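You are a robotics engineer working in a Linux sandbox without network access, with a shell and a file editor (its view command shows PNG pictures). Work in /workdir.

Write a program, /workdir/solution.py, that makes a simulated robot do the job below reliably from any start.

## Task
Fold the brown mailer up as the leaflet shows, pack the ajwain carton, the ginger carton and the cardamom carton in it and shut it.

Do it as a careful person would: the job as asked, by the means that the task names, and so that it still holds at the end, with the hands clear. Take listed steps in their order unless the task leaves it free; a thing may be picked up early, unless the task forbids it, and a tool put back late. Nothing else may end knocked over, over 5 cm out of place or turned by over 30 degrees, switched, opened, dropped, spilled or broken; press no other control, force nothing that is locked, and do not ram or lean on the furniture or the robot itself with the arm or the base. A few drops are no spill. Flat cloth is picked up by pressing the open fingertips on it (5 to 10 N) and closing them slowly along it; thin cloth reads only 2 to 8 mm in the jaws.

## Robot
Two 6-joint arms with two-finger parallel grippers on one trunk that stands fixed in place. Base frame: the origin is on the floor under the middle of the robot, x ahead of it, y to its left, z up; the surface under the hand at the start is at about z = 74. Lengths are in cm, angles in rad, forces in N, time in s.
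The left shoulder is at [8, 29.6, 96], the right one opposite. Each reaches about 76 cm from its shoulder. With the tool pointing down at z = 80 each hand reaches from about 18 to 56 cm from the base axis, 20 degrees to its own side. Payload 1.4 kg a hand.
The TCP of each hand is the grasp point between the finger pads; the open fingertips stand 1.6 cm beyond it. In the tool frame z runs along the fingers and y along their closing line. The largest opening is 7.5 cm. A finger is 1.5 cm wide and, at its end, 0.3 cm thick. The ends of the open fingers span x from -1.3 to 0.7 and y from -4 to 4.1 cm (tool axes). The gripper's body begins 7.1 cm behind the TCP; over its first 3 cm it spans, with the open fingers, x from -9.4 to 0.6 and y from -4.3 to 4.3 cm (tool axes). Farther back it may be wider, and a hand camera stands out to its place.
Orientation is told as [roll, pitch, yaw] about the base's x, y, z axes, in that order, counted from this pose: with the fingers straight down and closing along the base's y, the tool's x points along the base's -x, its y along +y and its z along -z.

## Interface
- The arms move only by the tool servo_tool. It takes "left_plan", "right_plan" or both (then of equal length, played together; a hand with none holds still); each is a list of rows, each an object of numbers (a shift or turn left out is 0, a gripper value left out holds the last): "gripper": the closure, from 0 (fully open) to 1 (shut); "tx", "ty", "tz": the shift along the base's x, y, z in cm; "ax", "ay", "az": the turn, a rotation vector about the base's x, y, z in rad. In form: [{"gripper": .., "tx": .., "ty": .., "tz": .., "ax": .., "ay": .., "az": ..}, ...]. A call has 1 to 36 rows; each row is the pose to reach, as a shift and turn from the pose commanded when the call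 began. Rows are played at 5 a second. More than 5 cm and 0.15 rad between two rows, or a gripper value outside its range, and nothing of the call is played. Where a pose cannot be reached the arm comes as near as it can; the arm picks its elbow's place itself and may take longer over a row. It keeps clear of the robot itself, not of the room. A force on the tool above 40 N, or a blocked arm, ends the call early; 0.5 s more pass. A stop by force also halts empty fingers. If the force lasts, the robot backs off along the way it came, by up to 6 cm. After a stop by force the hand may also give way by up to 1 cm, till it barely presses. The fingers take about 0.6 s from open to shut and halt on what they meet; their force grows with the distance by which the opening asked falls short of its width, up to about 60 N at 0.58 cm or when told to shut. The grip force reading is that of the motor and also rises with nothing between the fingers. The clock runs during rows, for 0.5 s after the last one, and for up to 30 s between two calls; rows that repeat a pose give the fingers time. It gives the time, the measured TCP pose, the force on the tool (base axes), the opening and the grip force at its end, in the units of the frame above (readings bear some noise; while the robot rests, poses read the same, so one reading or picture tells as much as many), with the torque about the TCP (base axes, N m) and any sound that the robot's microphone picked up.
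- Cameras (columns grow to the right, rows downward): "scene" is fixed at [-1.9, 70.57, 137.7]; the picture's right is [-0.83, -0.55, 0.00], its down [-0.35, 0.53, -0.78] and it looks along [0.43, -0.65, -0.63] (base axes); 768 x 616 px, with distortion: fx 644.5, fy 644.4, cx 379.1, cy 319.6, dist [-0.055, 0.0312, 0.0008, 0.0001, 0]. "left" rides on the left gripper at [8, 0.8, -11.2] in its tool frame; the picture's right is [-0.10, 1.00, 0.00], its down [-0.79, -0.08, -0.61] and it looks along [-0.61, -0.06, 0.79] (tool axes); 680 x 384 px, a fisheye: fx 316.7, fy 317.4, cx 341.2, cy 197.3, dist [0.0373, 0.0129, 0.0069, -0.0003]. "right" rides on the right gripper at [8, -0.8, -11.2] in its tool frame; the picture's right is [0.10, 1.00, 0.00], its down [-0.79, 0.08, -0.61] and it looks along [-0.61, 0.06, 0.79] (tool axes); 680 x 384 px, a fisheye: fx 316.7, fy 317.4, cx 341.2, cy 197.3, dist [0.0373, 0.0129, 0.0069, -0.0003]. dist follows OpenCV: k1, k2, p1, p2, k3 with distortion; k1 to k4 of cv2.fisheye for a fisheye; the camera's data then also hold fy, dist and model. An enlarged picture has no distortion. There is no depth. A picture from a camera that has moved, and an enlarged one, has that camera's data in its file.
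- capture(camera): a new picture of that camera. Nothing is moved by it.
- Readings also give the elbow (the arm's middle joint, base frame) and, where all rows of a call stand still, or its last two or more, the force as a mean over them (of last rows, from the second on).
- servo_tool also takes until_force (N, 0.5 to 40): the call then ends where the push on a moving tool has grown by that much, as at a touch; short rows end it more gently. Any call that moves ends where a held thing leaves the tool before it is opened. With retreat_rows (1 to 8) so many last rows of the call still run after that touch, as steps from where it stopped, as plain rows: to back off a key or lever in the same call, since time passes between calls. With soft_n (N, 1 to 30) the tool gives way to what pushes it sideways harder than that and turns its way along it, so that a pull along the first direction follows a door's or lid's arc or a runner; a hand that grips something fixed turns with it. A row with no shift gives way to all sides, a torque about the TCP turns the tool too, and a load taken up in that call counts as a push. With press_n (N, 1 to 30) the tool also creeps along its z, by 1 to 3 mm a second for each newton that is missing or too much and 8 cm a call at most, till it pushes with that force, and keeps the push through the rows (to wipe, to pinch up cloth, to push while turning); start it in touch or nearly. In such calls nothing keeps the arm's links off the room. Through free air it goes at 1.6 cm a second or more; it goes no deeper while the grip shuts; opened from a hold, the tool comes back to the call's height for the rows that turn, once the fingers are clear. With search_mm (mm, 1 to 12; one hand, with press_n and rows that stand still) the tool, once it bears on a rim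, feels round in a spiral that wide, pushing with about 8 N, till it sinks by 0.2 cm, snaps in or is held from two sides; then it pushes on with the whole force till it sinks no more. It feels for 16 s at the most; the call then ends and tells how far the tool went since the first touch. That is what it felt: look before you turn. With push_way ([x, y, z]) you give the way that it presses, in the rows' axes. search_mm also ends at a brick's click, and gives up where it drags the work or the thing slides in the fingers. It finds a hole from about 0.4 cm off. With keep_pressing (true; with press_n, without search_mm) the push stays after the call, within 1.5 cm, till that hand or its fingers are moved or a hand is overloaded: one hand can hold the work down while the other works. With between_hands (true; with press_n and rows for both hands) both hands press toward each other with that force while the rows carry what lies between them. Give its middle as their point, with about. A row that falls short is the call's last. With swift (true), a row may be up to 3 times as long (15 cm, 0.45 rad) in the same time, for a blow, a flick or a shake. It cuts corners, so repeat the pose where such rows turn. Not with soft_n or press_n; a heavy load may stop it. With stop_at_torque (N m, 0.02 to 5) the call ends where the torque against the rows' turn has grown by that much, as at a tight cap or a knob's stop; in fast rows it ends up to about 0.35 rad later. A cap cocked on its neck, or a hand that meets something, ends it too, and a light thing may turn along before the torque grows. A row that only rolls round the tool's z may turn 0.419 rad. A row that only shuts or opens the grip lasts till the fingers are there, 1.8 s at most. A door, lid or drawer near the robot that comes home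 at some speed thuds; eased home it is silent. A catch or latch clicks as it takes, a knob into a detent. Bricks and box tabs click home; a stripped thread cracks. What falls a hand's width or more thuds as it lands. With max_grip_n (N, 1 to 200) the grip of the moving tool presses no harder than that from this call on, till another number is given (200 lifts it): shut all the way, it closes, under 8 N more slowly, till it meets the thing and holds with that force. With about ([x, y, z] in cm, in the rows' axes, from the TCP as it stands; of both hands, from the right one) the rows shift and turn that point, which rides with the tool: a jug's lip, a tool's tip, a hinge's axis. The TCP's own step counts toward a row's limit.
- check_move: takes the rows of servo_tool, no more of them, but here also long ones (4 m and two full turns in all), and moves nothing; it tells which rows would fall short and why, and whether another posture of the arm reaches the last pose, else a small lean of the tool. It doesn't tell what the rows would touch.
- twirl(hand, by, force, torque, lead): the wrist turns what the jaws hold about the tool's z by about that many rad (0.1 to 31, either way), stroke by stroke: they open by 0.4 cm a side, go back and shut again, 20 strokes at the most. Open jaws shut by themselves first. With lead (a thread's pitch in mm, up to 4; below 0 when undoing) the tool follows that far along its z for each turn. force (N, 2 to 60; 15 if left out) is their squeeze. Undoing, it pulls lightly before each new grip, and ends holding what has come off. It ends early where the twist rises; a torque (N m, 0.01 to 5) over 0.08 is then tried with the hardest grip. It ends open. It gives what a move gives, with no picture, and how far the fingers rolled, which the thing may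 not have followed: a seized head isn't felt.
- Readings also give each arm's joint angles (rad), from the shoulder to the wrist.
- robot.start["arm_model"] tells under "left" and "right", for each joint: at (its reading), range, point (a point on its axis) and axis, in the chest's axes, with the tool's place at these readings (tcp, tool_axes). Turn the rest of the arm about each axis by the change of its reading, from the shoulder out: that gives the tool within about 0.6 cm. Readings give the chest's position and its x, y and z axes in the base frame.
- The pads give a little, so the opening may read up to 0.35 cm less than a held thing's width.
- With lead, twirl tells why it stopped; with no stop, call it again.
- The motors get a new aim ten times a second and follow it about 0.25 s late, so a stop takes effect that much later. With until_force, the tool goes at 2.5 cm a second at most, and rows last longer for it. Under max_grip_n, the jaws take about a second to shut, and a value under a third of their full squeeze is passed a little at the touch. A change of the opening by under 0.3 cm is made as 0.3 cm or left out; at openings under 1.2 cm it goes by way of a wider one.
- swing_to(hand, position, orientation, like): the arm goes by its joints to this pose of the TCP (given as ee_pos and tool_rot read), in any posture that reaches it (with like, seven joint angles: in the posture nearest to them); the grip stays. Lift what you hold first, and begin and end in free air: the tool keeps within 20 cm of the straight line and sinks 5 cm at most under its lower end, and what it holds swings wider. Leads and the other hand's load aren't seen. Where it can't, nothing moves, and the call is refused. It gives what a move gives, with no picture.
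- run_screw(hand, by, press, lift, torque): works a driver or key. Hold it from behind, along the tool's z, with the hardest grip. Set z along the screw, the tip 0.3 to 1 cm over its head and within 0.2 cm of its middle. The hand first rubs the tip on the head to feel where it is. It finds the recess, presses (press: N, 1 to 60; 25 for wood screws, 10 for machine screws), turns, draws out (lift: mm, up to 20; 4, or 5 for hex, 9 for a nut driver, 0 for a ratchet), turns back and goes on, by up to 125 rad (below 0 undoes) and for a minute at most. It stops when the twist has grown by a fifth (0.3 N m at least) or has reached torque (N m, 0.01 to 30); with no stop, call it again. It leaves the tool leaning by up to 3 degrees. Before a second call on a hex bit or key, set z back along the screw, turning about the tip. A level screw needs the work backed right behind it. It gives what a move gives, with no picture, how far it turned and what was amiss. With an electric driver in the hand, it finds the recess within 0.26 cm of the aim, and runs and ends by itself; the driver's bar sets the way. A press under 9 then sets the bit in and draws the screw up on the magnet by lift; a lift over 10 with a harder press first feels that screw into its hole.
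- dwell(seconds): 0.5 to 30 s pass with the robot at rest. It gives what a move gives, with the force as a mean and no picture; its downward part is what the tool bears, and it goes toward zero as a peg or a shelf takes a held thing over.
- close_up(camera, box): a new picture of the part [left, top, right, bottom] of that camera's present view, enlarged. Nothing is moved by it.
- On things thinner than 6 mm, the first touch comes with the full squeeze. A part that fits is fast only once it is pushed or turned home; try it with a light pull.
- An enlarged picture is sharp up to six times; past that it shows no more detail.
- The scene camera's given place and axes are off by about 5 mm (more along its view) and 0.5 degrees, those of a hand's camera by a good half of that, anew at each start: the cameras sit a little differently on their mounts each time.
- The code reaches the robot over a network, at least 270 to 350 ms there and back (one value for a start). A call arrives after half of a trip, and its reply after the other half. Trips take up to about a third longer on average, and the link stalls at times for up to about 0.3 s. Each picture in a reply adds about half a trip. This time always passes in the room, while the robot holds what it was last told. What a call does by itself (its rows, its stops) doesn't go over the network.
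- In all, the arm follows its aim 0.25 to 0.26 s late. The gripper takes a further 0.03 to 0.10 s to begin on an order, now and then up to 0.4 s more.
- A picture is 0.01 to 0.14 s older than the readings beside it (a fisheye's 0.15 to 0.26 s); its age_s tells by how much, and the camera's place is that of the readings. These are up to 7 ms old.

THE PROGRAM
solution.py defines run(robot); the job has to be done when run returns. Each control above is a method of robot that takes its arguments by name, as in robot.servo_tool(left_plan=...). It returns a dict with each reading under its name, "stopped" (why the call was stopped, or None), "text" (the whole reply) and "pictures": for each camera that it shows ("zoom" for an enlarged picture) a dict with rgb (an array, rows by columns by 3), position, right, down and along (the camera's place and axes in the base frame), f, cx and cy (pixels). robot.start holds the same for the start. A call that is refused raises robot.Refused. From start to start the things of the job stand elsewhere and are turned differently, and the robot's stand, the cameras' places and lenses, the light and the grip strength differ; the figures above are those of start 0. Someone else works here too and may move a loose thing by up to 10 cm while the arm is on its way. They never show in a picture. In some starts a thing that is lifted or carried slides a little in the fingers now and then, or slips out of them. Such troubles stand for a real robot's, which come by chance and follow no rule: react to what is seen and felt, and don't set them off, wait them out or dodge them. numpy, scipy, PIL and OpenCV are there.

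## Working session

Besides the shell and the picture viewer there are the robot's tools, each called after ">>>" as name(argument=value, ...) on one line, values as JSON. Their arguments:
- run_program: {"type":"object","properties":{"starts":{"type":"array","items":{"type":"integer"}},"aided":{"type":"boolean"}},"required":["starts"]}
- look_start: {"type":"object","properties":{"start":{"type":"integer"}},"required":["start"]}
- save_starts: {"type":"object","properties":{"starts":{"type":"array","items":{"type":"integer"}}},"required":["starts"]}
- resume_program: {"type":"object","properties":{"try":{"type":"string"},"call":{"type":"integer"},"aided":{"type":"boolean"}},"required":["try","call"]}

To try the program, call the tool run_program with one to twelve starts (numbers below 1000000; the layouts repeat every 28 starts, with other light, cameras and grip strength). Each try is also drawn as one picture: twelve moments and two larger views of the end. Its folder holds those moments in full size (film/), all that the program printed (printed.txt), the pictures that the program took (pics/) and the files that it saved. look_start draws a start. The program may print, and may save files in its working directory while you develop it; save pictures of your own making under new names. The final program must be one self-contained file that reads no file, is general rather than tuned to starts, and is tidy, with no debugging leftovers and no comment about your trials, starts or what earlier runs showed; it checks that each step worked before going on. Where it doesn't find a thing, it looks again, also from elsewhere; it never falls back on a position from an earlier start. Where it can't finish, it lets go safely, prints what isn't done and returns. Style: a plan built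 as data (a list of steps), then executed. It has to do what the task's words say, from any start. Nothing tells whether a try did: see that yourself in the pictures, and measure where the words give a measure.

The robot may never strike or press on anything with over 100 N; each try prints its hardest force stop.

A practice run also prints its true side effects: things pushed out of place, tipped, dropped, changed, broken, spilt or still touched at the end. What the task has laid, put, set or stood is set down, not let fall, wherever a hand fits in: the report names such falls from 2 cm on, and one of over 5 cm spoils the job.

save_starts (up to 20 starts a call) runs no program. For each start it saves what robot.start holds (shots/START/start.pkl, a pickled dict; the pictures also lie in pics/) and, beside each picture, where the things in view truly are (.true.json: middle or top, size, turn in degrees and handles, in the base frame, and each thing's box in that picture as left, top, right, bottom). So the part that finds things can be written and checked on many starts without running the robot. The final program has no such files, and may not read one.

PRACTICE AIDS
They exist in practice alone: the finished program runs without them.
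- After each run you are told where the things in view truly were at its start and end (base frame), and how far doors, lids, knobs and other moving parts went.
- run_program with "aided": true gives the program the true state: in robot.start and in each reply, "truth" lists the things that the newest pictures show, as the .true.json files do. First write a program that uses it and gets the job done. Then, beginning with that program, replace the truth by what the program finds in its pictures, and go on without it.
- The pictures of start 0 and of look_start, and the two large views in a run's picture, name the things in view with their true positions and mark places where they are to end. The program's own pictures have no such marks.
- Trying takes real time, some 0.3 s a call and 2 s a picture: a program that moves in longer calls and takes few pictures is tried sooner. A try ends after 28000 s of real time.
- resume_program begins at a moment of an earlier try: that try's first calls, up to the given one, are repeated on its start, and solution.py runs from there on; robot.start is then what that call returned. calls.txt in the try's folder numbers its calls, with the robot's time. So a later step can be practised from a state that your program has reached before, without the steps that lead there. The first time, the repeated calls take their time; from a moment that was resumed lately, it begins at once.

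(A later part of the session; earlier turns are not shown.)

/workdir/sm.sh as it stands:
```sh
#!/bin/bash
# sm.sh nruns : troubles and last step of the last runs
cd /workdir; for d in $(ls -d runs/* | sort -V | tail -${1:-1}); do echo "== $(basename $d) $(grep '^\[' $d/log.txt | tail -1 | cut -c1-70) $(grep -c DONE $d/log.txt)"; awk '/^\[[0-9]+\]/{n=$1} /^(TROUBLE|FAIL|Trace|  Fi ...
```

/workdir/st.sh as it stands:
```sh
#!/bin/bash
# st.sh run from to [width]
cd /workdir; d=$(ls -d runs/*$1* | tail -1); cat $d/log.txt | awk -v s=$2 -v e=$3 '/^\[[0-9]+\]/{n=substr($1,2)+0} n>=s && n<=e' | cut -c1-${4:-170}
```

>>> run_program(starts=[213,219,218,220,302,303,304,305,306,307], aided=true)

```text
start 213: the program ran to its end; ended at 982 s after 451 calls; force stops 0; side effects: none; picture: runs/117_start213/film.png
truly, at the start (base frame, cm): brown mailer middle [42.5, -2.1, 74.1], turned -95.0 degrees; ajwain carton middle [39.5, 36.0, 74.8], turned -95.0 degrees; brown mailer inside top [42.9, -2.2, 74.3], turned -95.0 degrees; ginger carton middle [57.6, 39.5, 74.8], turned 38.0 degrees; cardamom carton middle [51.5, -37.9, 74.8], turned -41.0 degrees; brown mailer left inner wall middle [44.4, 19.2, 74.1], turned to 0.0 degrees (shut 90.0, open 0.0); brown mailer left wall top middle [44.1, 15.3, 74.1], turned to 0.0 degrees (shut 90.0, open 0.0); brown mailer left front ear middle [34.5, 10.6, 74.1], turned to -0.0 degrees (shut 90.0, open 0.0); brown mailer left outer wall middle [43.7, 11.3, 74.1], turned to -0.0 degrees (shut 90.0, open 0.0); brown mailer right front ear middle [32.4, -13.3, 74.1], turned to -0.0 degrees (shut 90.0, open 0.0); brown mailer front wall middle [33.3, -1.3, 74.1], turned to -0.0 degrees (shut 90.0,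 open 0.0); brown mailer left back ear middle [52.7, 9.1, 74.1], turned to 0.0 degrees (shut 90.0, open 0.0); brown mailer right outer wall middle [41.4, -15.6, 74.1], turned to -0.0 degrees (shut 90.0, open 0.0); brown mailer right wall top middle [41.0, -19.5, 74.1], turned to 0.0 degrees (shut 90.0, open 0.0); brown mailer right inner wall middle [40.7, -23.4, 74.1], turned to 0.0 degrees (shut 90.0, open 0.0); brown mailer left lid wing middle [61.9, 7.7, 74.1], turned to 0.0 degrees (shut 90.0, open 0.0)
truly, at the end (base frame, cm): brown mailer middle [41.4, -0.2, 74.1], turned -91.0 degrees; ajwain carton middle [38.9, 38.6, 74.8], turned -174.0 degrees; brown mailer inside top [41.8, -0.2, 74.3], turned -91.0 degrees; ginger carton middle [57.6, 39.5, 74.8], turned 38.0 degrees; cardamom carton middle [39.6, -45.9, 74.8], turned 0.0 degrees; brown mailer right lid wing middle [48.4, -11.7, 86.7], turned to 1.1 degrees (shut 90.0, open 0.0); brown mailer right wall top middle [41.3, -9.7, 81.4], turned to 91.2 degrees (shut 90.0, open 0.0); brown mailer right outer wall middle [41.3, -10.0, 77.8], turned to 89.6 degrees (shut 90.0, open 0.0); brown mailer right inner wall middle [41.3, -9.3, 77.8], turned to 88.2 degrees (shut 90.0, open 0.0); brown mailer left front ear middle [38.4, 9.4, 77.7], turned to 89.5 degrees (shut 90.0, open 0.0); brown mailer left outer wall middle [41.5, 9.7, 77.8], turned to 89.6 degrees (shut 90.0, open 0.0); brown mailer left wall top middle [41.5, 9.4, 81.5], turned to 90.0 degrees (shut 90.0, open 0.0); brown mailer left inner wall middle [41.5, 9.0, 77.9], turned to 89.4 degrees (shut 90.0, open 0.0); brown mailer left back ear middle [44.7, 9.3, 77.7], turned to 89.5 degrees (shut 90.0, open 0.0); brown mailer tuck flap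 middle [50.1, -0.3, 95.3], turned to 11.9 degrees (shut 90.0, open 0.0); brown mailer left lid wing middle [48.7, 11.2, 86.7], turned to -1.2 degrees (shut 90.0, open 0.0)
truly, parts that move: brown mailer left inner wall turns from 90 (shut) to 0 (open) degrees: 0 at the start, 0 to 108 on the way, 89.4 at the end; brown mailer left wall top turns from 90 (shut) to 0 (open) degrees: 0 at the start, 0 to 99.3 on the way, 90 at the end; brown mailer left front ear turns from 90 (shut) to 0 (open) degrees: -0 at the start, -55.5 to 156.2 on the way, 89.5 at the end; brown mailer left outer wall turns from 90 (shut) to 0 (open) degrees: -0 at the start, -0 to 90.3 on the way, 89.6 at the end; brown mailer right front ear turns from 90 (shut) to 0 (open) degrees: -0 at the start, -55.5 to 158 on the way, 89.5 at the end; brown mailer front wall turns from 90 (shut) to 0 (open) degrees: -0 at the start, -0 to 154.4 on the way, 89.3 at the end; brown mailer left back ear turns from 90 (shut) to 0 (open) degrees: 0 at the start, -68.9 to 152.6 on the way, 89.5 at the end; brown mailer right outer wall turns from 90 (shut) to 0 (open) degrees: -0 at the start, -0 to 90.4 on the way, 89.6 at the end

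start 219: the program ran to its end; ended at 1242 s after 567 calls; force stops 0; side effects: none; picture: runs/117_start219/film.png
truly, at the start (base frame, cm): brown mailer middle [43.7, -6.1, 74.1], turned -81.0 degrees; ajwain carton middle [53.4, 18.2, 74.8], turned 136.0 degrees; brown mailer inside top [44.1, -6.0, 74.3], turned -81.0 degrees; ginger carton middle [44.7, 37.7, 74.8], turned 56.0 degrees; cardamom carton middle [42.5, -41.9, 74.8], turned -119.0 degrees; brown mailer left front ear middle [32.8, 4.3, 74.1], turned to -0.0 degrees (shut 90.0, open 0.0); brown mailer left inner wall middle [40.3, 15.0, 74.1], turned to 0.0 degrees (shut 90.0, open 0.0); brown mailer left wall top middle [40.9, 11.2, 74.1], turned to 0.0 degrees (shut 90.0, open 0.0); brown mailer left outer wall middle [41.6, 7.2, 74.1], turned to -0.0 degrees (shut 90.0, open 0.0); brown mailer front wall middle [34.6, -7.6, 74.1], turned to 0.0 degrees (shut 90.0, open 0.0); brown mailer right front ear middle [36.6, -19.4, 74.1], turned to -0.0 degrees (shut 90.0, open 0.0); brown mailer right outer wall middle [45.9, -19.4, 74.1], turned to -0.0 degrees (shut 90.0, open 0.0); brown mailer left back ear middle [50.8, 7.3, 74.1], turned to 0.0 degrees (shut 90.0, open 0.0); brown mailer right wall top middle [46.5, -23.3, 74.1], turned to 0.0 degrees (shut 90.0, open 0.0); brown mailer right inner wall middle [47.2, -27.2, 74.1], turned to 0.0 degrees (shut 90.0, open 0.0); brown mailer back wall middle [52.9, -4.6, 74.1], turned to -0.0 degrees (shut 90.0, open 0.0)
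truly, at the end (base frame, cm): brown mailer middle [40.1, 0.2, 74.1], turned -88.0 degrees; brown mailer left wall top middle [39.8, 9.7, 81.4], turned to 92.7 degrees (shut 90.0, open 0.0); brown mailer right wall top middle [40.3, -9.3, 81.4], turned to 90.5 degrees (shut 90.0, open 0.0); brown mailer left outer wall middle [39.8, 10.1, 77.8], turned to 89.6 degrees (shut 90.0, open 0.0); brown mailer right front ear middle [37.2, -9.4, 77.7], turned to 89.5 degrees (shut 90.0, open 0.0); brown mailer left inner wall middle [39.8, 9.4, 77.8], turned to 86.7 degrees (shut 90.0, open 0.0); brown mailer left lid wing middle [40.0, 8.8, 78.5], turned to 92.2 degrees (shut 90.0, open 0.0); brown mailer right outer wall middle [40.4, -9.6, 77.8], turned to 89.6 degrees (shut 90.0, open 0.0); brown mailer right inner wall middle [40.3, -8.9, 77.9], turned to 89.0 degrees (shut 90.0, open 0.0); brown mailer right lid wing middle [40.5, -8.4, 78.5], turned to 90.4 degrees (shut 90.0, open 0.0); brown mailer lid middle [40.1, 0.2, 81.2], turned to 91.5 degrees (shut 90.0, open 0.0); brown mailer front wall middle [34.4, 0.1, 77.8], turned to 89.4 degrees (shut 90.0, open 0.0); brown mailer tuck flap middle [34.7, 0.1, 77.7], turned to 88.1 degrees (shut 90.0, open 0.0); brown mailer back wall middle [45.7, 0.4, 77.8], turned to 90.9 degrees (shut 90.0, open 0.0)
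truly, parts that move: brown mailer left front ear turns from 90 (shut) to 0 (open) degrees: -0 at the start, -39.5 to 155.5 on the way, 89.5 at the end; brown mailer left inner wall turns from 90 (shut) to 0 (open) degrees: 0 at the start, 0 to 109.5 on the way, 86.7 at the end; brown mailer left wall top turns from 90 (shut) to 0 (open) degrees: 0 at the start, 0 to 99.5 on the way, 92.7 at the end; brown mailer left outer wall turns from 90 (shut) to 0 (open) degrees: -0 at the start, -0 to 90.3 on the way, 89.6 at the end; brown mailer front wall turns from 90 (shut) to 0 (open) degrees: 0 at the start, 0 to 149.9 on the way, 89.4 at the end; brown mailer right front ear turns from 90 (shut) to 0 (open) degrees: -0 at the start, -39.5 to 158.7 on the way, 89.5 at the end; brown mailer right outer wall turns from 90 (shut) to 0 (open) degrees: -0 at the start, -0 to 90.3 on the way, 89.6 at the end; brown mailer left back ear turns from 90 (shut) to 0 (open) degrees: 0 at the start, -67.6 to 152.6 on the way, 89.5 at the end

start 218: the program ran to its end; ended at 1353 s after 604 calls; force stops 0; side effects: none; picture: runs/117_start218/film.png
truly, at the start (base frame, cm): brown mailer middle [39.7, 2.4, 74.1], turned -138.0 degrees; ajwain carton middle [28.1, 27.5, 74.8], turned -50.0 degrees; brown mailer inside top [40.0, 2.1, 74.3], turned -138.0 degrees; ginger carton middle [45.0, 30.8, 74.8], turned 22.0 degrees; cardamom carton middle [62.0, -30.4, 74.8], turned 51.0 degrees; brown mailer right outer wall middle [29.7, -6.6, 74.1], turned to -0.0 degrees (shut 90.0, open 0.0); brown mailer right wall top middle [26.7, -9.2, 74.1], turned to 0.0 degrees (shut 90.0, open 0.0); brown mailer right back ear middle [36.9, -12.4, 74.1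], turned to 0.0 degrees (shut 90.0, open 0.0); brown mailer right inner wall middle [23.8, -11.9, 74.1], turned to 0.0 degrees (shut 90.0, open 0.0); brown mailer right front ear middle [24.7, 1.2, 74.1], turned to -0.0 degrees (shut 90.0, open 0.0); brown mailer right lid wing middle [43.5, -18.9, 74.1], turned to 0.0 degrees (shut 90.0, open 0.0); brown mailer back wall middle [45.9, -4.6, 74.1], turned to -0.0 degrees (shut 90.0, open 0.0); brown mailer front wall middle [33.6, 9.3, 74.1], turned to 0.0 degrees (shut 90.0, open 0.0); brown mailer lid middle [52.0, -11.4, 74.1], turned to -0.0 degrees (shut 90.0, open 0.0); brown mailer left front ear middle [42.6, 17.2, 74.1], turned to -0.0 degrees (shut 90.0, open 0.0); brown mailer tuck flap middle [57.9, -17.9, 74.1], turned to -0.0 degrees (shut 90.0, open 0.0)
truly, at the end (base frame, cm): brown mailer right wall top middle [41.2, -9.7, 81.5], turned to 90.3 degrees (shut 90.0, open 0.0); brown mailer left wall top middle [41.8, 9.4, 81.4], turned to 93.0 degrees (shut 90.0, open 0.0); brown mailer right front ear middle [38.0, -9.5, 77.7], turned to 89.5 degrees (shut 90.0, open 0.0); brown mailer right outer wall middle [41.2, -10.0, 77.8], turned to 89.6 degrees (shut 90.0, open 0.0); brown mailer left outer wall middle [41.8, 9.7, 77.8], turned to 89.6 degrees (shut 90.0, open 0.0); brown mailer right inner wall middle [41.2, -9.3, 77.9], turned to 89.2 degrees (shut 90.0, open 0.0); brown mailer left inner wall middle [41.8, 9.0, 77.8], turned to 86.4 degrees (shut 90.0, open 0.0); brown mailer left lid wing middle [42.0, 8.5, 78.5], turned to 91.2 degrees (shut 90.0, open 0.0); brown mailer lid middle [41.5, -0.1, 81.2], turned to 91.5 degrees (shut 90.0, open 0.0); brown mailer front wall middle [35.8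, 0.0, 77.8], turned to 89.4 degrees (shut 90.0, open 0.0); brown mailer tuck flap middle [36.1, 0.0, 77.7], turned to 88.2 degrees (shut 90.0, open 0.0)
truly, parts that move: brown mailer right outer wall turns from 90 (shut) to 0 (open) degrees: -0 at the start, -0 to 90.4 on the way, 89.6 at the end; brown mailer right wall top turns from 90 (shut) to 0 (open) degrees: 0 at the start, 0 to 99.5 on the way, 90.3 at the end; brown mailer right back ear turns from 90 (shut) to 0 (open) degrees: 0 at the start, -68.6 to 158.1 on the way, 89.5 at the end; brown mailer right inner wall turns from 90 (shut) to 0 (open) degrees: 0 at the start, 0 to 110.1 on the way, 89.2 at the end; brown mailer right front ear turns from 90 (shut) to 0 (open) degrees: -0 at the start, -62.9 to 157.1 on the way, 89.5 at the end; brown mailer right lid wing turns from 90 (shut) to 0 (open) degrees: 0 at the start, 0 to 153.2 on the way, 91.4 at the end; brown mailer back wall turns from 90 (shut) to 0 (open) degrees: -0 at the start, -0 to 158.3 on the way, 90.9 at the end; brown mailer front wall turns from 90 (shut) to 0 (open) degrees: 0 at the start, 0 to 156.6 on the way, 89.4 at the end

start 220: the program ran to its end; ended at 1249 s after 550 calls; force stops 0; side effects: none; picture: runs/117_start220/film.png
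truly, at the start (base frame, cm): brown mailer middle [46.0, 8.2, 74.1], turned -48.0 degrees; ajwain carton middle [44.4, 49.8, 74.8], turned 76.0 degrees; brown mailer inside top [46.3, 8.5, 74.3], turned -48.0 degrees; ginger carton middle [54.8, 42.7, 74.8], turned -143.0 degrees; cardamom carton middle [48.0, -16.8, 74.8], turned 147.0 degrees; brown mailer left inner wall middle [31.6, 24.0, 74.1], turned to 0.0 degrees (shut 90.0, open 0.0); brown mailer left wall top middle [34.3, 21.1, 74.1], turned to 0.0 degrees (shut 90.0, open 0.0); brown mailer left outer wall middle [36.9, 18.2, 74.1], turned to -0.0 degrees (shut 90.0, open 0.0); brown mailer front wall middle [39.2, 2.0, 74.1], turned to 0.0 degrees (shut 90.0, open 0.0); brown mailer left front ear middle [31.2, 10.9, 74.1], turned to -0.0 degrees (shut 90.0, open 0.0); brown mailer left back ear middle [44.7, 23.3, 74.1], turned to 0.0 degrees (shut 90.0, open 0.0); brown mailer right front ear middle [47.3, -6.9, 74.1], turned to -0.0 degrees (shut 90.0, open 0.0); brown mailer left lid wing middle [51.9, 29.0, 74.1], turned to 0.0 degrees (shut 90.0, open 0.0); brown mailer back wall middle [52.9, 14.5, 74.1], turned to -0.0 degrees (shut 90.0, open 0.0); brown mailer right outer wall middle [55.1, -1.8, 74.1], turned to -0.0 degrees (shut 90.0, open 0.0); brown mailer right wall top middle [57.8, -4.7, 74.1], turned to 0.0 degrees (shut 90.0, open 0.0)
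truly, at the end (base frame, cm): brown mailer middle [40.2, -0.2, 74.1], turned -93.0 degrees; brown mailer right wall top middle [39.6, -9.7, 81.4], turned to 91.0 degrees (shut 90.0, open 0.0); brown mailer left wall top middle [40.7, 9.3, 81.4], turned to 93.4 degrees (shut 90.0, open 0.0); brown mailer right outer wall middle [39.6, -10.0, 77.8], turned to 89.6 degrees (shut 90.0, open 0.0); brown mailer left outer wall middle [40.7, 9.6, 77.8], turned to 89.6 degrees (shut 90.0, open 0.0); brown mailer right inner wall middle [39.6, -9.3, 77.8], turned to 88.4 degrees (shut 90.0, open 0.0); brown mailer left lid wing middle [40.9, 8.5, 78.5], turned to 89.7 degrees (shut 90.0, open 0.0); brown mailer left inner wall middle [40.7, 8.9, 77.8], turned to 86.1 degrees (shut 90.0, open 0.0); brown mailer lid middle [40.2, -0.2, 81.2], turned to 91.5 degrees (shut 90.0, open 0.0); brown mailer front wall middle [34.5, 0.1, 77.8], turned to 89.4 degrees (shut 90.0, open 0.0); brown mailer back wall middle [45.7, -0.5, 77.8], turned to 90.9 degrees (shut 90.0, open 0.0)
truly, parts that move: brown mailer left inner wall turns from 90 (shut) to 0 (open) degrees: 0 at the start, 0 to 107.3 on the way, 86.1 at the end; brown mailer left wall top turns from 90 (shut) to 0 (open) degrees: 0 at the start, 0 to 99.4 on the way, 93.4 at the end; brown mailer left outer wall turns from 90 (shut) to 0 (open) degrees: -0 at the start, -0 to 90.3 on the way, 89.6 at the end; brown mailer front wall turns from 90 (shut) to 0 (open) degrees: 0 at the start, 0 to 149.3 on the way, 89.4 at the end; brown mailer left front ear turns from 90 (shut) to 0 (open) degrees: -0 at the start, -37 to 155 on the way, 89.5 at the end; brown mailer left back ear turns from 90 (shut) to 0 (open) degrees: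 0 at the start, -68.8 to 151.2 on the way, 89.5 at the end; brown mailer right front ear turns from 90 (shut) to 0 (open) degrees: -0 at the start, -37 to 159 on the way, 89.5 at the end; brown mailer left lid wing turns from 90 (shut) to 0 (open) degrees: 0 at the start, -4.2 to 150.4 on the way, 89.7 at the end

start 302: the program ran to its end; ended at 1298 s after 597 calls; force stops 0; side effects: none; picture: runs/117_start302/film.png
truly, at the start (base frame, cm): brown mailer middle [39.7, 2.4, 74.1], turned -138.0 degrees; ajwain carton middle [28.1, 27.5, 74.8], turned -50.0 degrees; brown mailer inside top [40.0, 2.1, 74.3], turned -138.0 degrees; ginger carton middle [45.0, 30.8, 74.8], turned 22.0 degrees; cardamom carton middle [62.0, -30.4, 74.8], turned 51.0 degrees; brown mailer right outer wall middle [29.7, -6.6, 74.1], turned to -0.0 degrees (shut 90.0, open 0.0); brown mailer right back ear middle [36.9, -12.4, 74.1], turned to 0.0 degrees (shut 90.0, open 0.0); brown mailer right wall top middle [26.7, -9.2, 74.1], turned to 0.0 degrees (shut 90.0, open 0.0); brown mailer right inner wall middle [23.8, -11.9, 74.1], turned to 0.0 degrees (shut 90.0, open 0.0); brown mailer left front ear middle [42.6, 17.2, 74.1], turned to -0.0 degrees (shut 90.0, open 0.0); brown mailer front wall middle [33.6, 9.3, 74.1], turned to 0.0 degrees (shut 90.0, open 0.0); brown mailer right front ear middle [24.7, 1.2, 74.1], turned to -0.0 degrees (shut 90.0, open 0.0); brown mailer back wall middle [45.9, -4.5, 74.1], turned to -0.0 degrees (shut 90.0, open 0.0); brown mailer right lid wing middle [43.5, -18.9, 74.1], turned to 0.0 degrees (shut 90.0, open 0.0); brown mailer left outer wall middle [49.8, 11.4, 74.1], turned to -0.0 degrees (shut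 90.0, open 0.0); brown mailer lid middle [52.0, -11.4, 74.1], turned to -0.0 degrees (shut 90.0, open 0.0)
truly, at the end (base frame, cm): brown mailer middle [40.5, -0.8, 74.1], turned -95.0 degrees; brown mailer right wall top middle [39.6, -10.3, 81.4], turned to 90.7 degrees (shut 90.0, open 0.0); brown mailer left wall top middle [41.3, 8.7, 81.5], turned to 90.0 degrees (shut 90.0, open 0.0); brown mailer right outer wall middle [39.6, -10.6, 77.8], turned to 89.6 degrees (shut 90.0, open 0.0); brown mailer right front ear middle [36.5, -10.0, 77.7], turned to 89.5 degrees (shut 90.0, open 0.0); brown mailer right inner wall middle [39.7, -9.9, 77.8], turned to 88.7 degrees (shut 90.0, open 0.0); brown mailer right lid wing middle [39.9, -9.5, 78.5], turned to 90.8 degrees (shut 90.0, open 0.0); brown mailer left outer wall middle [41.3, 9.0, 77.8], turned to 89.6 degrees (shut 90.0, open 0.0); brown mailer left inner wall middle [41.3, 8.3, 77.9], turned to 89.5 degrees (shut 90.0, open 0.0); brown mailer left lid wing middle [41.4, 7.8, 78.5], turned to 90.0 degrees (shut 90.0, open 0.0); brown mailer lid middle [40.5, -0.8, 81.2], turned to 91.5 degrees (shut 90.0, open 0.0); brown mailer front wall middle [34.8, -0.3, 77.8], turned to 89.4 degrees (shut 90.0, open 0.0); brown mailer tuck flap middle [35.1, -0.4, 77.7], turned to 88.1 degrees (shut 90.0, open 0.0); brown mailer back wall middle [46.0, -1.3, 77.8], turned to 90.9 degrees (shut 90.0, open 0.0)
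truly, parts that move: brown mailer right outer wall turns from 90 (shut) to 0 (open) degrees: -0 at the start, -0 to 90.3 on the way, 89.6 at the end; brown mailer right back ear turns from 90 (shut) to 0 (open) degrees: 0 at the start, -68.7 to 155.5 on the way, 89.5 at the end; brown mailer right wall top turns from 90 (shut) to 0 (open) degrees: 0 at the start, 0 to 99.5 on the way, 90.7 at the end; brown mailer right inner wall turns from 90 (shut) to 0 (open) degrees: 0 at the start, 0 to 111.1 on the way, 88.7 at the end; brown mailer left front ear turns from 90 (shut) to 0 (open) degrees: -0 at the start, -58 to 153 on the way, 89.5 at the end; brown mailer front wall turns from 90 (shut) to 0 (open) degrees: 0 at the start, 0 to 154.9 on the way, 89.4 at the end; brown mailer right front ear turns from 90 (shut) to 0 (open) degrees: -0 at the start, -58 to 156.5 on the way, 89.5 at the end; brown mailer back wall turns from 90 (shut) to 0 (open) degrees: -0 at the start, -0 to 158.4 on the way, 90.9 at the end

start 303: the program ran to its end; ended at 1295 s after 586 calls; force stops 0; side effects: none; picture: runs/117_start303/film.png
truly, at the start (base frame, cm): brown mailer middle [43.7, -6.1, 74.1], turned -81.0 degrees; ajwain carton middle [53.4, 18.2, 74.8], turned 136.0 degrees; brown mailer inside top [44.1, -6.0, 74.3], turned -81.0 degrees; ginger carton middle [44.7, 37.7, 74.8], turned 56.0 degrees; cardamom carton middle [42.5, -41.9, 74.8], turned -119.0 degrees; brown mailer right front ear middle [36.6, -19.4, 74.1], turned to -0.0 degrees (shut 90.0, open 0.0); brown mailer right outer wall middle [45.9, -19.4, 74.1], turned to -0.0 degrees (shut 90.0, open 0.0); brown mailer front wall middle [34.6, -7.6, 74.1], turned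 to 0.0 degrees (shut 90.0, open 0.0); brown mailer right wall top middle [46.5, -23.3, 74.1], turned to 0.0 degrees (shut 90.0, open 0.0); brown mailer right inner wall middle [47.2, -27.2, 74.1], turned to 0.0 degrees (shut 90.0, open 0.0); brown mailer right back ear middle [54.7, -16.5, 74.1], turned to 0.0 degrees (shut 90.0, open 0.0); brown mailer back wall middle [52.9, -4.6, 74.1], turned to -0.0 degrees (shut 90.0, open 0.0); brown mailer left front ear middle [32.8, 4.3, 74.1], turned to -0.0 degrees (shut 90.0, open 0.0); brown mailer left outer wall middle [41.6, 7.2, 74.1], turned to -0.0 degrees (shut 90.0, open 0.0); brown mailer right lid wing middle [63.7, -14.4, 74.1], turned to 0.0 degrees (shut 90.0, open 0.0); brown mailer left wall top middle [40.9, 11.2, 74.1], turned to 0.0 degrees (shut 90.0, open 0.0)
truly, at the end (base frame, cm): brown mailer middle [40.7, -0.4, 74.1], turned -92.0 degrees; ginger carton middle [41.1, 5.4, 75.1], turned -4.0 degrees; brown mailer right wall top middle [40.4, -9.9, 81.4], turned to 91.1 degrees (shut 90.0, open 0.0); brown mailer left wall top middle [41.0, 9.1, 81.4], turned to 93.8 degrees (shut 90.0, open 0.0); brown mailer right front ear middle [37.2, -9.8, 77.7], turned to 89.5 degrees (shut 90.0, open 0.0); brown mailer right outer wall middle [40.4, -10.3, 77.8], turned to 89.6 degrees (shut 90.0, open 0.0); brown mailer left front ear middle [37.8, 9.2, 77.7], turned to 89.5 degrees (shut 90.0, open 0.0); brown mailer left outer wall middle [41.0, 9.4, 77.8], turned to 89.6 degrees (shut 90.0, open 0.0); brown mailer right inner wall middle [40.4, -9.6, 77.8], turned to 88.4 degrees (shut 90.0, open 0.0); brown mailer right lid wing middle [40.6, -9.1, 78.5], turned to 91.5 degrees (shut 90.0, open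 0.0); brown mailer left inner wall middle [41.0, 8.7, 77.8], turned to 85.6 degrees (shut 90.0, open 0.0); brown mailer left lid wing middle [41.2, 8.2, 78.5], turned to 90.9 degrees (shut 90.0, open 0.0); brown mailer lid middle [40.7, -0.4, 81.2], turned to 91.5 degrees (shut 90.0, open 0.0); brown mailer front wall middle [35.0, -0.3, 77.8], turned to 89.4 degrees (shut 90.0, open 0.0); brown mailer tuck flap middle [35.3, -0.3, 77.7], turned to 88.1 degrees (shut 90.0, open 0.0); brown mailer back wall middle [46.3, -0.6, 77.8], turned to 90.9 degrees (shut 90.0, open 0.0)
truly, parts that move: brown mailer right front ear turns from 90 (shut) to 0 (open) degrees: -0 at the start, -53.7 to 162 on the way, 89.5 at the end; brown mailer right outer wall turns from 90 (shut) to 0 (open) degrees: -0 at the start, -0 to 90.3 on the way, 89.6 at the end; brown mailer front wall turns from 90 (shut) to 0 (open) degrees: 0 at the start, 0 to 153.9 on the way, 89.4 at the end; brown mailer right wall top turns from 90 (shut) to 0 (open) degrees: 0 at the start, 0 to 99.4 on the way, 91.1 at the end; brown mailer right inner wall turns from 90 (shut) to 0 (open) degrees: 0 at the start, 0 to 111.2 on the way, 88.4 at the end; brown mailer right back ear turns from 90 (shut) to 0 (open) degrees: 0 at the start, -66.1 to 154.4 on the way, 89.5 at the end; brown mailer back wall turns from 90 (shut) to 0 (open) degrees: -0 at the start, -0 to 157.6 on the way, 90.9 at the end; brown mailer left front ear turns from 90 (shut) to 0 (open) degrees: -0 at the start, -53.7 to 155.3 on the way, 89.5 at the end

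start 304: the program ran to its end; ended at 1233 s after 546 calls; force stops 0; side effects: none; picture: runs/117_start304/film.png
truly, at the start (base frame, cm): brown mailer middle [46.0, 8.2, 74.1], turned -48.0 degrees; ajwain carton middle [44.4, 49.8, 74.8], turned 76.0 degrees; brown mailer inside top [46.3, 8.4, 74.3], turned -48.0 degrees; ginger carton middle [54.8, 42.7, 74.8], turned -143.0 degrees; cardamom carton middle [48.0, -16.8, 74.8], turned 147.0 degrees; brown mailer left inner wall middle [31.6, 24.0, 74.1], turned to 0.0 degrees (shut 90.0, open 0.0); brown mailer left wall top middle [34.3, 21.1, 74.1], turned to 0.0 degrees (shut 90.0, open 0.0); brown mailer left outer wall middle [36.9, 18.2, 74.1], turned to -0.0 degrees (shut 90.0, open 0.0); brown mailer left front ear middle [31.2, 10.9, 74.1], turned to -0.0 degrees (shut 90.0, open 0.0); brown mailer left back ear middle [44.7, 23.2, 74.1], turned to 0.0 degrees (shut 90.0, open 0.0); brown mailer left lid wing middle [52.0, 29.0, 74.1], turned to 0.0 degrees (shut 90.0, open 0.0); brown mailer front wall middle [39.2, 1.9, 74.1], turned to 0.0 degrees (shut 90.0, open 0.0); brown mailer back wall middle [52.9, 14.4, 74.1], turned to -0.0 degrees (shut 90.0, open 0.0); brown mailer lid middle [59.7, 20.6, 74.1], turned to -0.0 degrees (shut 90.0, open 0.0); brown mailer right front ear middle [47.3, -6.9, 74.1], turned to -0.0 degrees (shut 90.0, open 0.0); brown mailer right back ear middle [60.9, 5.4, 74.1], turned to 0.0 degrees (shut 90.0, open 0.0)
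truly, at the end (base frame, cm): brown mailer middle [39.9, -0.8, 74.2], turned -90.0 degrees; brown mailer right wall top middle [39.8, -10.4, 81.5], turned to 90.3 degrees (shut 90.0, open 0.0); brown mailer left wall top middle [40.0, 8.7, 81.4], turned to 94.8 degrees (shut 90.0, open 0.0); brown mailer right outer wall middle [39.8, -10.7, 77.8], turned to 89.6 degrees (shut 90.0, open 0.0); brown mailer right inner wall middle [39.8, -10.0, 77.9], turned to 89.1 degrees (shut 90.0, open 0.0); brown mailer right lid wing middle [40.0, -9.5, 78.5], turned to 90.4 degrees (shut 90.0, open 0.0); brown mailer left front ear middle [36.8, 8.7, 77.7], turned to 89.5 degrees (shut 90.0, open 0.0); brown mailer left outer wall middle [40.0, 9.0, 77.8], turned to 89.7 degrees (shut 90.0, open 0.0); brown mailer left inner wall middle [39.9, 8.3, 77.8], turned to 85.4 degrees (shut 90.0, open 0.0); brown mailer left lid wing middle [40.1, 7.8, 78.5], turned to 90.5 degrees (shut 90.0, open 0.0); brown mailer lid middle [39.9, -0.8, 81.2], turned to 91.4 degrees (shut 90.0, open 0.0); brown mailer front wall middle [34.2, -0.8, 77.8], turned to 89.3 degrees (shut 90.0, open 0.0); brown mailer tuck flap middle [34.5, -0.8, 77.7], turned to 88.2 degrees (shut 90.0, open 0.0); brown mailer back wall middle [45.5, -0.9, 77.8], turned to 91.0 degrees (shut 90.0, open 0.0)
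truly, parts that move: brown mailer left inner wall turns from 90 (shut) to 0 (open) degrees: 0 at the start, 0 to 110.5 on the way, 85.4 at the end; brown mailer left wall top turns from 90 (shut) to 0 (open) degrees: 0 at the start, 0 to 99.3 on the way, 94.8 at the end; brown mailer left outer wall turns from 90 (shut) to 0 (open) degrees: -0 at the start, -0 to 90.3 on the way, 89.7 at the end; brown mailer left front ear turns from 90 (shut) to 0 (open) degrees: -0 at the start, -42.9 to 154.3 on the way, 89.5 at the end; brown mailer left back ear turns from 90 (shut) to 0 (open) degrees: 0 at the start, -67.7 to 151.7 on the way, 89.5 at the end; brown mailer left lid wing turns from 90 (shut) to 0 (open) degrees: 0 at the start, -6.1 to 151.7 on the way, 90.5 at the end; brown mailer front wall turns from 90 (shut) to 0 (open) degrees: 0 at the start, 0 to 150.8 on the way, 89.3 at the end; brown mailer back wall turns from 90 (shut) to 0 (open) degrees: -0 at the start, -0 to 158 on the way, 91 at the end

start 305: the program ran to its end; ended at 1373 s after 599 calls; force stops 0; side effects: none; picture: runs/117_start305/film.png
truly, at the start (base frame, cm): brown mailer middle [41.3, 16.7, 74.1], turned -145.0 degrees; ajwain carton middle [27.0, 41.6, 74.8], turned 64.0 degrees; brown mailer inside top [41.5, 16.4, 74.3], turned -145.0 degrees; ginger carton middle [46.3, 41.7, 74.8], turned -140.0 degrees; cardamom carton middle [30.6, -21.5, 74.8], turned -80.0 degrees; brown mailer right inner wall middle [23.8, 4.3, 74.1], turned to 0.0 degrees (shut 90.0, open 0.0); brown mailer right wall top middle [27.0, 6.6, 74.1], turned to 0.0 degrees (shut 90.0, open 0.0); brown mailer right back ear middle [36.8, 2.3, 74.1], turned to 0.0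 degrees (shut 90.0, open 0.0); brown mailer right outer wall middle [30.3, 8.9, 74.1], turned to -0.0 degrees (shut 90.0, open 0.0); brown mailer left front ear middle [45.8, 31.1, 74.1], turned to -0.0 degrees (shut 90.0, open 0.0); brown mailer front wall middle [35.9, 24.3, 74.1], turned to 0.0 degrees (shut 90.0, open 0.0); brown mailer right lid wing middle [42.6, -4.9, 74.1], turned to 0.0 degrees (shut 90.0, open 0.0); brown mailer right front ear middle [26.2, 17.2, 74.1], turned to -0.0 degrees (shut 90.0, open 0.0); brown mailer left outer wall middle [52.3, 24.5, 74.1], turned to -0.0 degrees (shut 90.0, open 0.0); brown mailer back wall middle [46.7, 9.1, 74.1], turned to -0.0 degrees (shut 90.0, open 0.0); brown mailer left wall top middle [55.5, 26.8, 74.1], turned to 0.0 degrees (shut 90.0, open 0.0)
truly, at the end (base frame, cm): brown mailer right wall top middle [41.6, -9.9, 81.5], turned to 89.9 degrees (shut 90.0, open 0.0); brown mailer left wall top middle [41.4, 9.1, 81.4], turned to 90.4 degrees (shut 90.0, open 0.0); brown mailer right front ear middle [38.4, -9.9, 77.7], turned to 89.5 degrees (shut 90.0, open 0.0); brown mailer right outer wall middle [41.6, -10.2, 77.8], turned to 89.6 degrees (shut 90.0, open 0.0); brown mailer left outer wall middle [41.4, 9.5, 77.8], turned to 89.6 degrees (shut 90.0, open 0.0); brown mailer right inner wall middle [41.6, -9.5, 77.9], turned to 89.5 degrees (shut 90.0, open 0.0); brown mailer right lid wing middle [41.7, -9.1, 78.5], turned to 89.6 degrees (shut 90.0, open 0.0); brown mailer left inner wall middle [41.4, 8.8, 77.9], turned to 89.0 degrees (shut 90.0, open 0.0); brown mailer left lid wing middle [41.6, 8.3, 78.5], turned to 90.9 degrees (shut 90.0, open 0.0); brown mailer lid middle [41.5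, -0.4, 81.2], turned to 91.4 degrees (shut 90.0, open 0.0); brown mailer front wall middle [35.8, -0.4, 77.8], turned to 89.3 degrees (shut 90.0, open 0.0); brown mailer tuck flap middle [36.1, -0.4, 77.7], turned to 88.2 degrees (shut 90.0, open 0.0); brown mailer back wall middle [47.0, -0.3, 77.8], turned to 91.0 degrees (shut 90.0, open 0.0)
truly, parts that move: brown mailer right inner wall turns from 90 (shut) to 0 (open) degrees: 0 at the start, 0 to 110.6 on the way, 89.5 at the end; brown mailer right wall top turns from 90 (shut) to 0 (open) degrees: 0 at the start, 0 to 99.7 on the way, 89.9 at the end; brown mailer right back ear turns from 90 (shut) to 0 (open) degrees: 0 at the start, -52.7 to 155.1 on the way, 89.5 at the end; brown mailer right outer wall turns from 90 (shut) to 0 (open) degrees: -0 at the start, -0 to 90.3 on the way, 89.6 at the end; brown mailer left front ear turns from 90 (shut) to 0 (open) degrees: -0 at the start, -52 to 154.9 on the way, 89.5 at the end; brown mailer front wall turns from 90 (shut) to 0 (open) degrees: 0 at the start, 0 to 153.3 on the way, 89.3 at the end; brown mailer right lid wing turns from 90 (shut) to 0 (open) degrees: 0 at the start, 0 to 150.4 on the way, 89.6 at the end; brown mailer right front ear turns from 90 (shut) to 0 (open) degrees: -0 at the start, -52 to 156 on the way, 89.5 at the end

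start 306: the program ran to its end; ended at 1275 s after 561 calls; force stops 0; side effects: none; picture: runs/117_start306/film.png
truly, at the start (base frame, cm): brown mailer middle [44.1, 14.1, 74.1], turned 97.0 degrees; ajwain carton middle [31.3, 44.7, 74.8], turned -176.0 degrees; brown mailer inside top [43.7, 14.0, 74.3], turned 97.0 degrees; ginger carton middle [50.0, 44.2, 74.8], turned 136.0 degrees; cardamom carton middle [45.5, -28.2, 74.8], turned -74.0 degrees; brown mailer left lid wing middle [27.3, 0.4, 74.1], turned to 0.0 degrees (shut 90.0, open 0.0); brown mailer left back ear middle [36.6, 1.0, 74.1], turned to 0.0 degrees (shut 90.0, open 0.0); brown mailer lid middle [25.8, 11.7, 74.1], turned to -0.0 degrees (shut 90.0, open 0.0); brown mailer tuck flap middle [17.1, 10.6, 74.1], turned to -0.0 degrees (shut 90.0, open 0.0); brown mailer back wall middle [34.9, 12.9, 74.1], turned to -0.0 degrees (shut 90.0, open 0.0); brown mailer left outer wall middle [45.8, 0.7, 74.1], turned to -0.0 degrees (shut 90.0, open 0.0); brown mailer left wall top middle [46.3, -3.3, 74.1], turned to 0.0 degrees (shut 90.0, open 0.0); brown mailer left inner wall middle [46.8, -7.1, 74.1], turned to 0.0 degrees (shut 90.0, open 0.0); brown mailer right lid wing middle [24.4, 23.1, 74.1], turned to 0.0 degrees (shut 90.0, open 0.0); brown mailer right back ear middle [33.5, 24.8, 74.1], turned to -0.0 degrees (shut 90.0, open 0.0); brown mailer left front ear middle [54.7, 3.3, 74.1], turned to -0.0 degrees (shut 90.0, open 0.0)
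truly, at the end (base frame, cm): brown mailer right wall top middle [40.5, -9.8, 81.5], turned to 90.0 degrees (shut 90.0, open 0.0); brown mailer left wall top middle [40.6, 9.2, 81.4], turned to 93.9 degrees (shut 90.0, open 0.0); brown mailer right outer wall middle [40.5, -10.1, 77.8], turned to 89.6 degrees (shut 90.0, open 0.0); brown mailer right inner wall middle [40.5, -9.4, 77.9], turned to 89.4 degrees (shut 90.0, open 0.0); brown mailer left front ear middle [37.5, 9.2, 77.7], turned to 89.5 degrees (shut 90.0, open 0.0); brown mailer left outer wall middle [40.6, 9.6, 77.8], turned to 89.6 degrees (shut 90.0, open 0.0); brown mailer left inner wall middle [40.6, 8.8, 77.8], turned to 85.6 degrees (shut 90.0, open 0.0); brown mailer left lid wing middle [40.8, 8.4, 78.5], turned to 90.6 degrees (shut 90.0, open 0.0); brown mailer lid middle [40.6, -0.3, 81.2], turned to 91.5 degrees (shut 90.0, open 0.0); brown mailer front wall middle [34.9, -0.2, 77.8], turned to 89.4 degrees (shut 90.0, open 0.0); brown mailer tuck flap middle [35.2, -0.2, 77.7], turned to 88.2 degrees (shut 90.0, open 0.0); brown mailer back wall middle [46.1, -0.3, 77.8], turned to 90.9 degrees (shut 90.0, open 0.0)
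truly, parts that move: brown mailer left lid wing turns from 90 (shut) to 0 (open) degrees: 0 at the start, -4.2 to 151.8 on the way, 90.6 at the end; brown mailer left back ear turns from 90 (shut) to 0 (open) degrees: 0 at the start, -67.7 to 153.4 on the way, 89.5 at the end; brown mailer lid turns from 90 (shut) to 0 (open) degrees: -0 at the start, -33.7 to 91.5 on the way, 91.5 at the end; brown mailer tuck flap turns from 90 (shut) to 0 (open) degrees: -0 at the start, -0 to 130 on the way, 88.2 at the end; brown mailer back wall turns from 90 (shut) to 0 (open) degrees: -0 at the start, -0 to 158.1 on the way, 90.9 at the end; brown mailer left outer wall turns from 90 (shut) to 0 (open) degrees: -0 at the start, -0 to 90.3 on the way, 89.6 at the end; brown mailer left wall top turns from 90 (shut) to 0 (open) degrees: 0 at the start, 0 to 99.3 on the way, 93.9 at the end; brown mailer left inner wall turns from 90 (shut) to 0 (open) degrees: 0 at the start, 0 to 107.4 on the way, 85.6 at the end

start 307: the program ran to its end; ended at 1286 s after 587 calls; force stops 0; side effects: none; picture: runs/117_start307/film.png
truly, at the start (base frame, cm): brown mailer middle [41.3, -10.1, 74.1], turned -107.0 degrees; ajwain carton middle [37.7, 19.1, 74.8], turned -127.0 degrees; brown mailer inside top [41.7, -10.2, 74.3], turned -107.0 degrees; ginger carton middle [43.3, 34.1, 74.8], turned 73.0 degrees; cardamom carton middle [43.7, -39.5, 74.8], turned 81.0 degrees; brown mailer right outer wall middle [37.5, -23.0, 74.1], turned to -0.0 degrees (shut 90.0, open 0.0); brown mailer right front ear middle [29.1, -19.0, 74.1], turned to -0.0 degrees (shut 90.0, open 0.0); brown mailer right wall top middle [36.3, -26.9, 74.1], turned to 0.0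 degrees (shut 90.0, open 0.0); brown mailer front wall middle [32.4, -7.4, 74.1], turned to -0.0 degrees (shut 90.0, open 0.0); brown mailer right inner wall middle [35.2, -30.6, 74.1], turned to 0.0 degrees (shut 90.0, open 0.0); brown mailer right back ear middle [46.7, -24.2, 74.1], turned to 0.0 degrees (shut 90.0, open 0.0); brown mailer back wall middle [50.2, -12.7, 74.1], turned to -0.0 degrees (shut 90.0, open 0.0); brown mailer left front ear middle [36.0, 4.0, 74.1], turned to -0.0 degrees (shut 90.0, open 0.0); brown mailer right lid wing middle [55.7, -26.3, 74.1], turned to 0.0 degrees (shut 90.0, open 0.0); brown mailer left outer wall middle [45.2, 2.8, 74.1], turned to -0.0 degrees (shut 90.0, open 0.0); brown mailer lid middle [59.0, -15.4, 74.1], turned to -0.0 degrees (shut 90.0, open 0.0)
truly, at the end (base frame, cm): brown mailer middle [40.4, 0.3, 74.1], turned -93.0 degrees; brown mailer left wall top middle [40.9, 9.9, 81.4], turned to 93.8 degrees (shut 90.0, open 0.0); brown mailer right wall top middle [39.9, -9.2, 81.4], turned to 90.8 degrees (shut 90.0, open 0.0); brown mailer left front ear middle [37.7, 10.0, 77.7], turned to 89.5 degrees (shut 90.0, open 0.0); brown mailer left outer wall middle [40.9, 10.2, 77.8], turned to 89.6 degrees (shut 90.0, open 0.0); brown mailer right outer wall middle [39.9, -9.5, 77.8], turned to 89.6 degrees (shut 90.0, open 0.0); brown mailer left inner wall middle [40.9, 9.5, 77.8], turned to 85.6 degrees (shut 90.0, open 0.0); brown mailer left lid wing middle [41.1, 9.0, 78.5], turned to 91.1 degrees (shut 90.0, open 0.0); brown mailer right inner wall middle [39.9, -8.8, 77.8], turned to 88.6 degrees (shut 90.0, open 0.0); brown mailer lid middle [40.4, 0.3, 81.2], turned to 91.5 degrees (shut 90.0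, open 0.0); brown mailer front wall middle [34.7, 0.6, 77.8], turned to 89.4 degrees (shut 90.0, open 0.0); brown mailer back wall middle [46.0, 0.1, 77.8], turned to 90.9 degrees (shut 90.0, open 0.0)
truly, parts that move: brown mailer right outer wall turns from 90 (shut) to 0 (open) degrees: -0 at the start, -0 to 90.4 on the way, 89.6 at the end; brown mailer right front ear turns from 90 (shut) to 0 (open) degrees: -0 at the start, -46.6 to 160 on the way, 89.5 at the end; brown mailer right wall top turns from 90 (shut) to 0 (open) degrees: 0 at the start, 0 to 99.3 on the way, 90.8 at the end; brown mailer front wall turns from 90 (shut) to 0 (open) degrees: -0 at the start, -0 to 151.8 on the way, 89.4 at the end; brown mailer right inner wall turns from 90 (shut) to 0 (open) degrees: 0 at the start, 0 to 109.5 on the way, 88.6 at the end; brown mailer right back ear turns from 90 (shut) to 0 (open) degrees: 0 at the start, -69.4 to 156.5 on the way, 89.5 at the end; brown mailer back wall turns from 90 (shut) to 0 (open) degrees: -0 at the start, -0 to 158.7 on the way, 90.9 at the end; brown mailer left front ear turns from 90 (shut) to 0 (open) degrees: -0 at the start, -46.6 to 154.7 on the way, 89.5 at the end
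```

```bash
cd /workdir && ./sm.sh 10 150; ./st.sh 117_start213 7 7; ./st.sh 117_start213 19 30; cat tmp/ev.py tmp/lk.py
```

```text
== 117_start213 [19] pack the ajwain carton call 436 t=960 0
  [5] TROUBLE the front stands at 6 degrees
  [7] TROUBLE the back stands at 110 degrees
  [19] TROUBLE a move ended early: stopped in row 7 (left hand): the held thing left the tool; the commanded pose is now the measured one
== 117_start218 [28] shut the lid call 571 t=1279 1
== 117_start219 [28] shut the lid call 530 t=1166 1
  [25] TROUBLE the left wing stands at 19 degrees
== 117_start220 [28] shut the lid call 514 t=1173 1
== 117_start302 [28] shut the lid call 566 t=1228 1
== 117_start303 [28] shut the lid call 552 t=1222 1
== 117_start304 [28] shut the lid call 511 t=1159 1
  [5] TROUBLE the front stands at -1 degrees
== 117_start305 [28] shut the lid call 560 t=1290 1
  [5] TROUBLE the front stands at 6 degrees
  [19] TROUBLE the ajwain carton is not in the jaws
== 117_start306 [28] shut the lid call 525 t=1196 1
== 117_start307 [28] shut the lid call 556 t=1217 1
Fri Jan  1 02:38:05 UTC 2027
[7] raise the back wall call 175 t=306
  holding left 26
  under |r 2.1,29.7,0.5 P-1,-4,-2
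  short 9.8 push 12 felt 17 F14.9 B141.5
  short 8.3 push 14 felt 21 F14.9 B143.3
  short 7.1 push 16 felt 22 F14.9 B145.1
  short 5.2 push 19 felt 23 F14.9 B147.4
  short 3.2 push 22 felt 23 F14.9 B149.5
  short -1.5 push 22 felt 20 F14.9 B155.9
  short -3.2 push 19 felt 16 F14.9 B158.5
  short -2.9 push 16 felt 14 F14.9 B158.4
  short -2.2 push 12 felt 11 F14.9 B157.8
  held M-0.3,-0.6 y-0 B=158 Lid=-33 Tk=16 lbe=-68 lw=-1 rbe=-68 |l -2.2,-1.3,0.5 e-0.2,-0.4,0.1 P1,3,-26 |r 2.1,0.5,2.8 P-0,-5,-8
  look10 41.3,7.4,-157 leak0.1 err 0.2,0.1,0.7 B:110/92 lbe:-17/-38
TROUBLE the back stands at 110 degrees
  fail M0.3,0.0 y-1 B=92 Lid=-15 Tk=12 lbe=-38 rbe=-38
  look11 41.2,7.3,-157 leak0.1 err 0.2,0.0,0.8 B:114/92 lbe:-14/-38 rbe:-45/-38
  holding left 24
  short -0.7 push 12 felt 14 F14.9 B157.0
  short -0.3 push 9 felt 13 F14.9 B157.0
  short -0.6 push 9 felt 14 F14.9 B157.1
  short -0.5 push 7 felt 12 F14.9 B157.1
  short -0.1 push 5 felt 10 F14.9 B156.7
  short -0.1 push 5 felt 10 F14.9 B156.7
  short -0.1 push 5 felt 10 F14.9 B156.7
  short -0.1 push 5 felt 10 F14.9 B156.7
  short -0.0 push 5 felt 9 F14.9 B156.7
  held M0.2,0.0 y-1 B=157 Lid=-32 lbe=-65 rbe=-65 |r 2.7,0.5,3.0 e0.7,0.2,-0.1 P-3,-5,-6
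  look12 41.1,7.2,-157 leak0.0 err 0.1,0,0.5 B:97/92 lbe:-16/-38
  end M0.1,-0.1 y-1 B=92 Lid=-15 lbe=-38 rbe=-38
[19] pack the ajwain carton call 436 t=960
   TEXT every row is in reach
  saw ajwain [39.1 46.3 -0.4] err -0.1,0.5,0
   TEXT every row is in reach
  squeezed 4.94 |l -46.2,-3.5,0.4 P-0,-0,0
  in jaws [1.2 0.1 0. ] 4.94
STOP stopped in row 7 (left hand): the held thing left the tool; the commanded pose is now the measured one
TROUBLE a move ended early: stopped in row 7 (left hand): the held thing left the tool; the commanded pose is now the measured one
  fail |l -33.4,-4.1,3.9 P-0,-0,0
# ev.py key runs.. : re-assess saved looks whose expected has key
import sys,glob; sys.path.insert(0,'tmp')
from ov import *
import ov
key=sys.argv[1]
for f in sorted(f for r in sys.argv[2:] for f in glob.glob(f'runs/{r}*/look*.pkl')):
    d=pickle.load(open(f,'rb'))
    if not d['true'] or not any(re.fullmatch(key,k) for k in d['expected']): continue
    d,vs=load(f); b=assess(vs,mk(d['box']).but(d['expected']),list(d['expected']))
    print(f[5:-4].replace('_start',':').replace('/look',' '),' '.join(f"{''.join(w[0] for w in k.split())}{b[k]:.0f}/{d['true'][k]:.0f}" for k in d['expected']),flush=True)
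"""lk.py runpattern...: chain the saved looks through assess"""
import sys,glob,pickle,time,os
exec(''.join(open(f'/workdir/src/{f}.py').read() for f in('base','model','vision')))
SH={'front':'F','back':'B','lid':'L','tuck':'Tk'}
for n in NAMES[5:]: SH[n]=''.join(w[0] for w in n.split())
def load(f):
    d=pickle.load(open(f,'rb')); vs=[]
    for v in d['views']:
        x=View.__new__(View); x.at,x.axes,x.lens=v['at'],v['axes'],v['lens']; x.rgb=cv2.imdecode(v['png'],1); x.kinds=is_card(x.rgb),is_table(x.rgb); vs.append(x)
    return d,vs
if __name__=='__main__':
  for r in sum([sorted(glob.glob(f'/workdir/runs/{p}*')) for p in sys.argv[1:]],[]):
    prev=None
    for f in sorted(glob.glob(r+'/look*.pkl')):
        d,vs=load(f); box=Box(); box.update(prev or d['box']); box.update({k:d['box'][k] for k in('x','y','yaw')}); ex=dict(d['expected']); t=d['true']
        if os.environ.get('OLD'):
            if 'back' in ex and 'lid' in ex: ex.update({'left back ear':-25,'right back ear':-25,'lid':-10})
            if list(ex)==['front'] and ex['front']>50: ex.update({'left front ear':-20,'right front ear':-20,'back':80})
        t0=time.time(); e=prev=assess(vs,box.but(ex),list(ex)); c,tb=likeness(vs,e)
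        print(r[-7:],f[-6:-4],f"{time.time()-t0:.1f}s leak{100*tb/c:.1f} err {e['x']-t['x']:.1f},{e['y']-t['y']:.1f},{wrap(e['yaw']-t['yaw']):.1f}",*[f'{s}:{e[k]:.0f}/{t[k]:.0f}' for k,s in SH.items() if abs(e[k]-t[k])>3.5])
```

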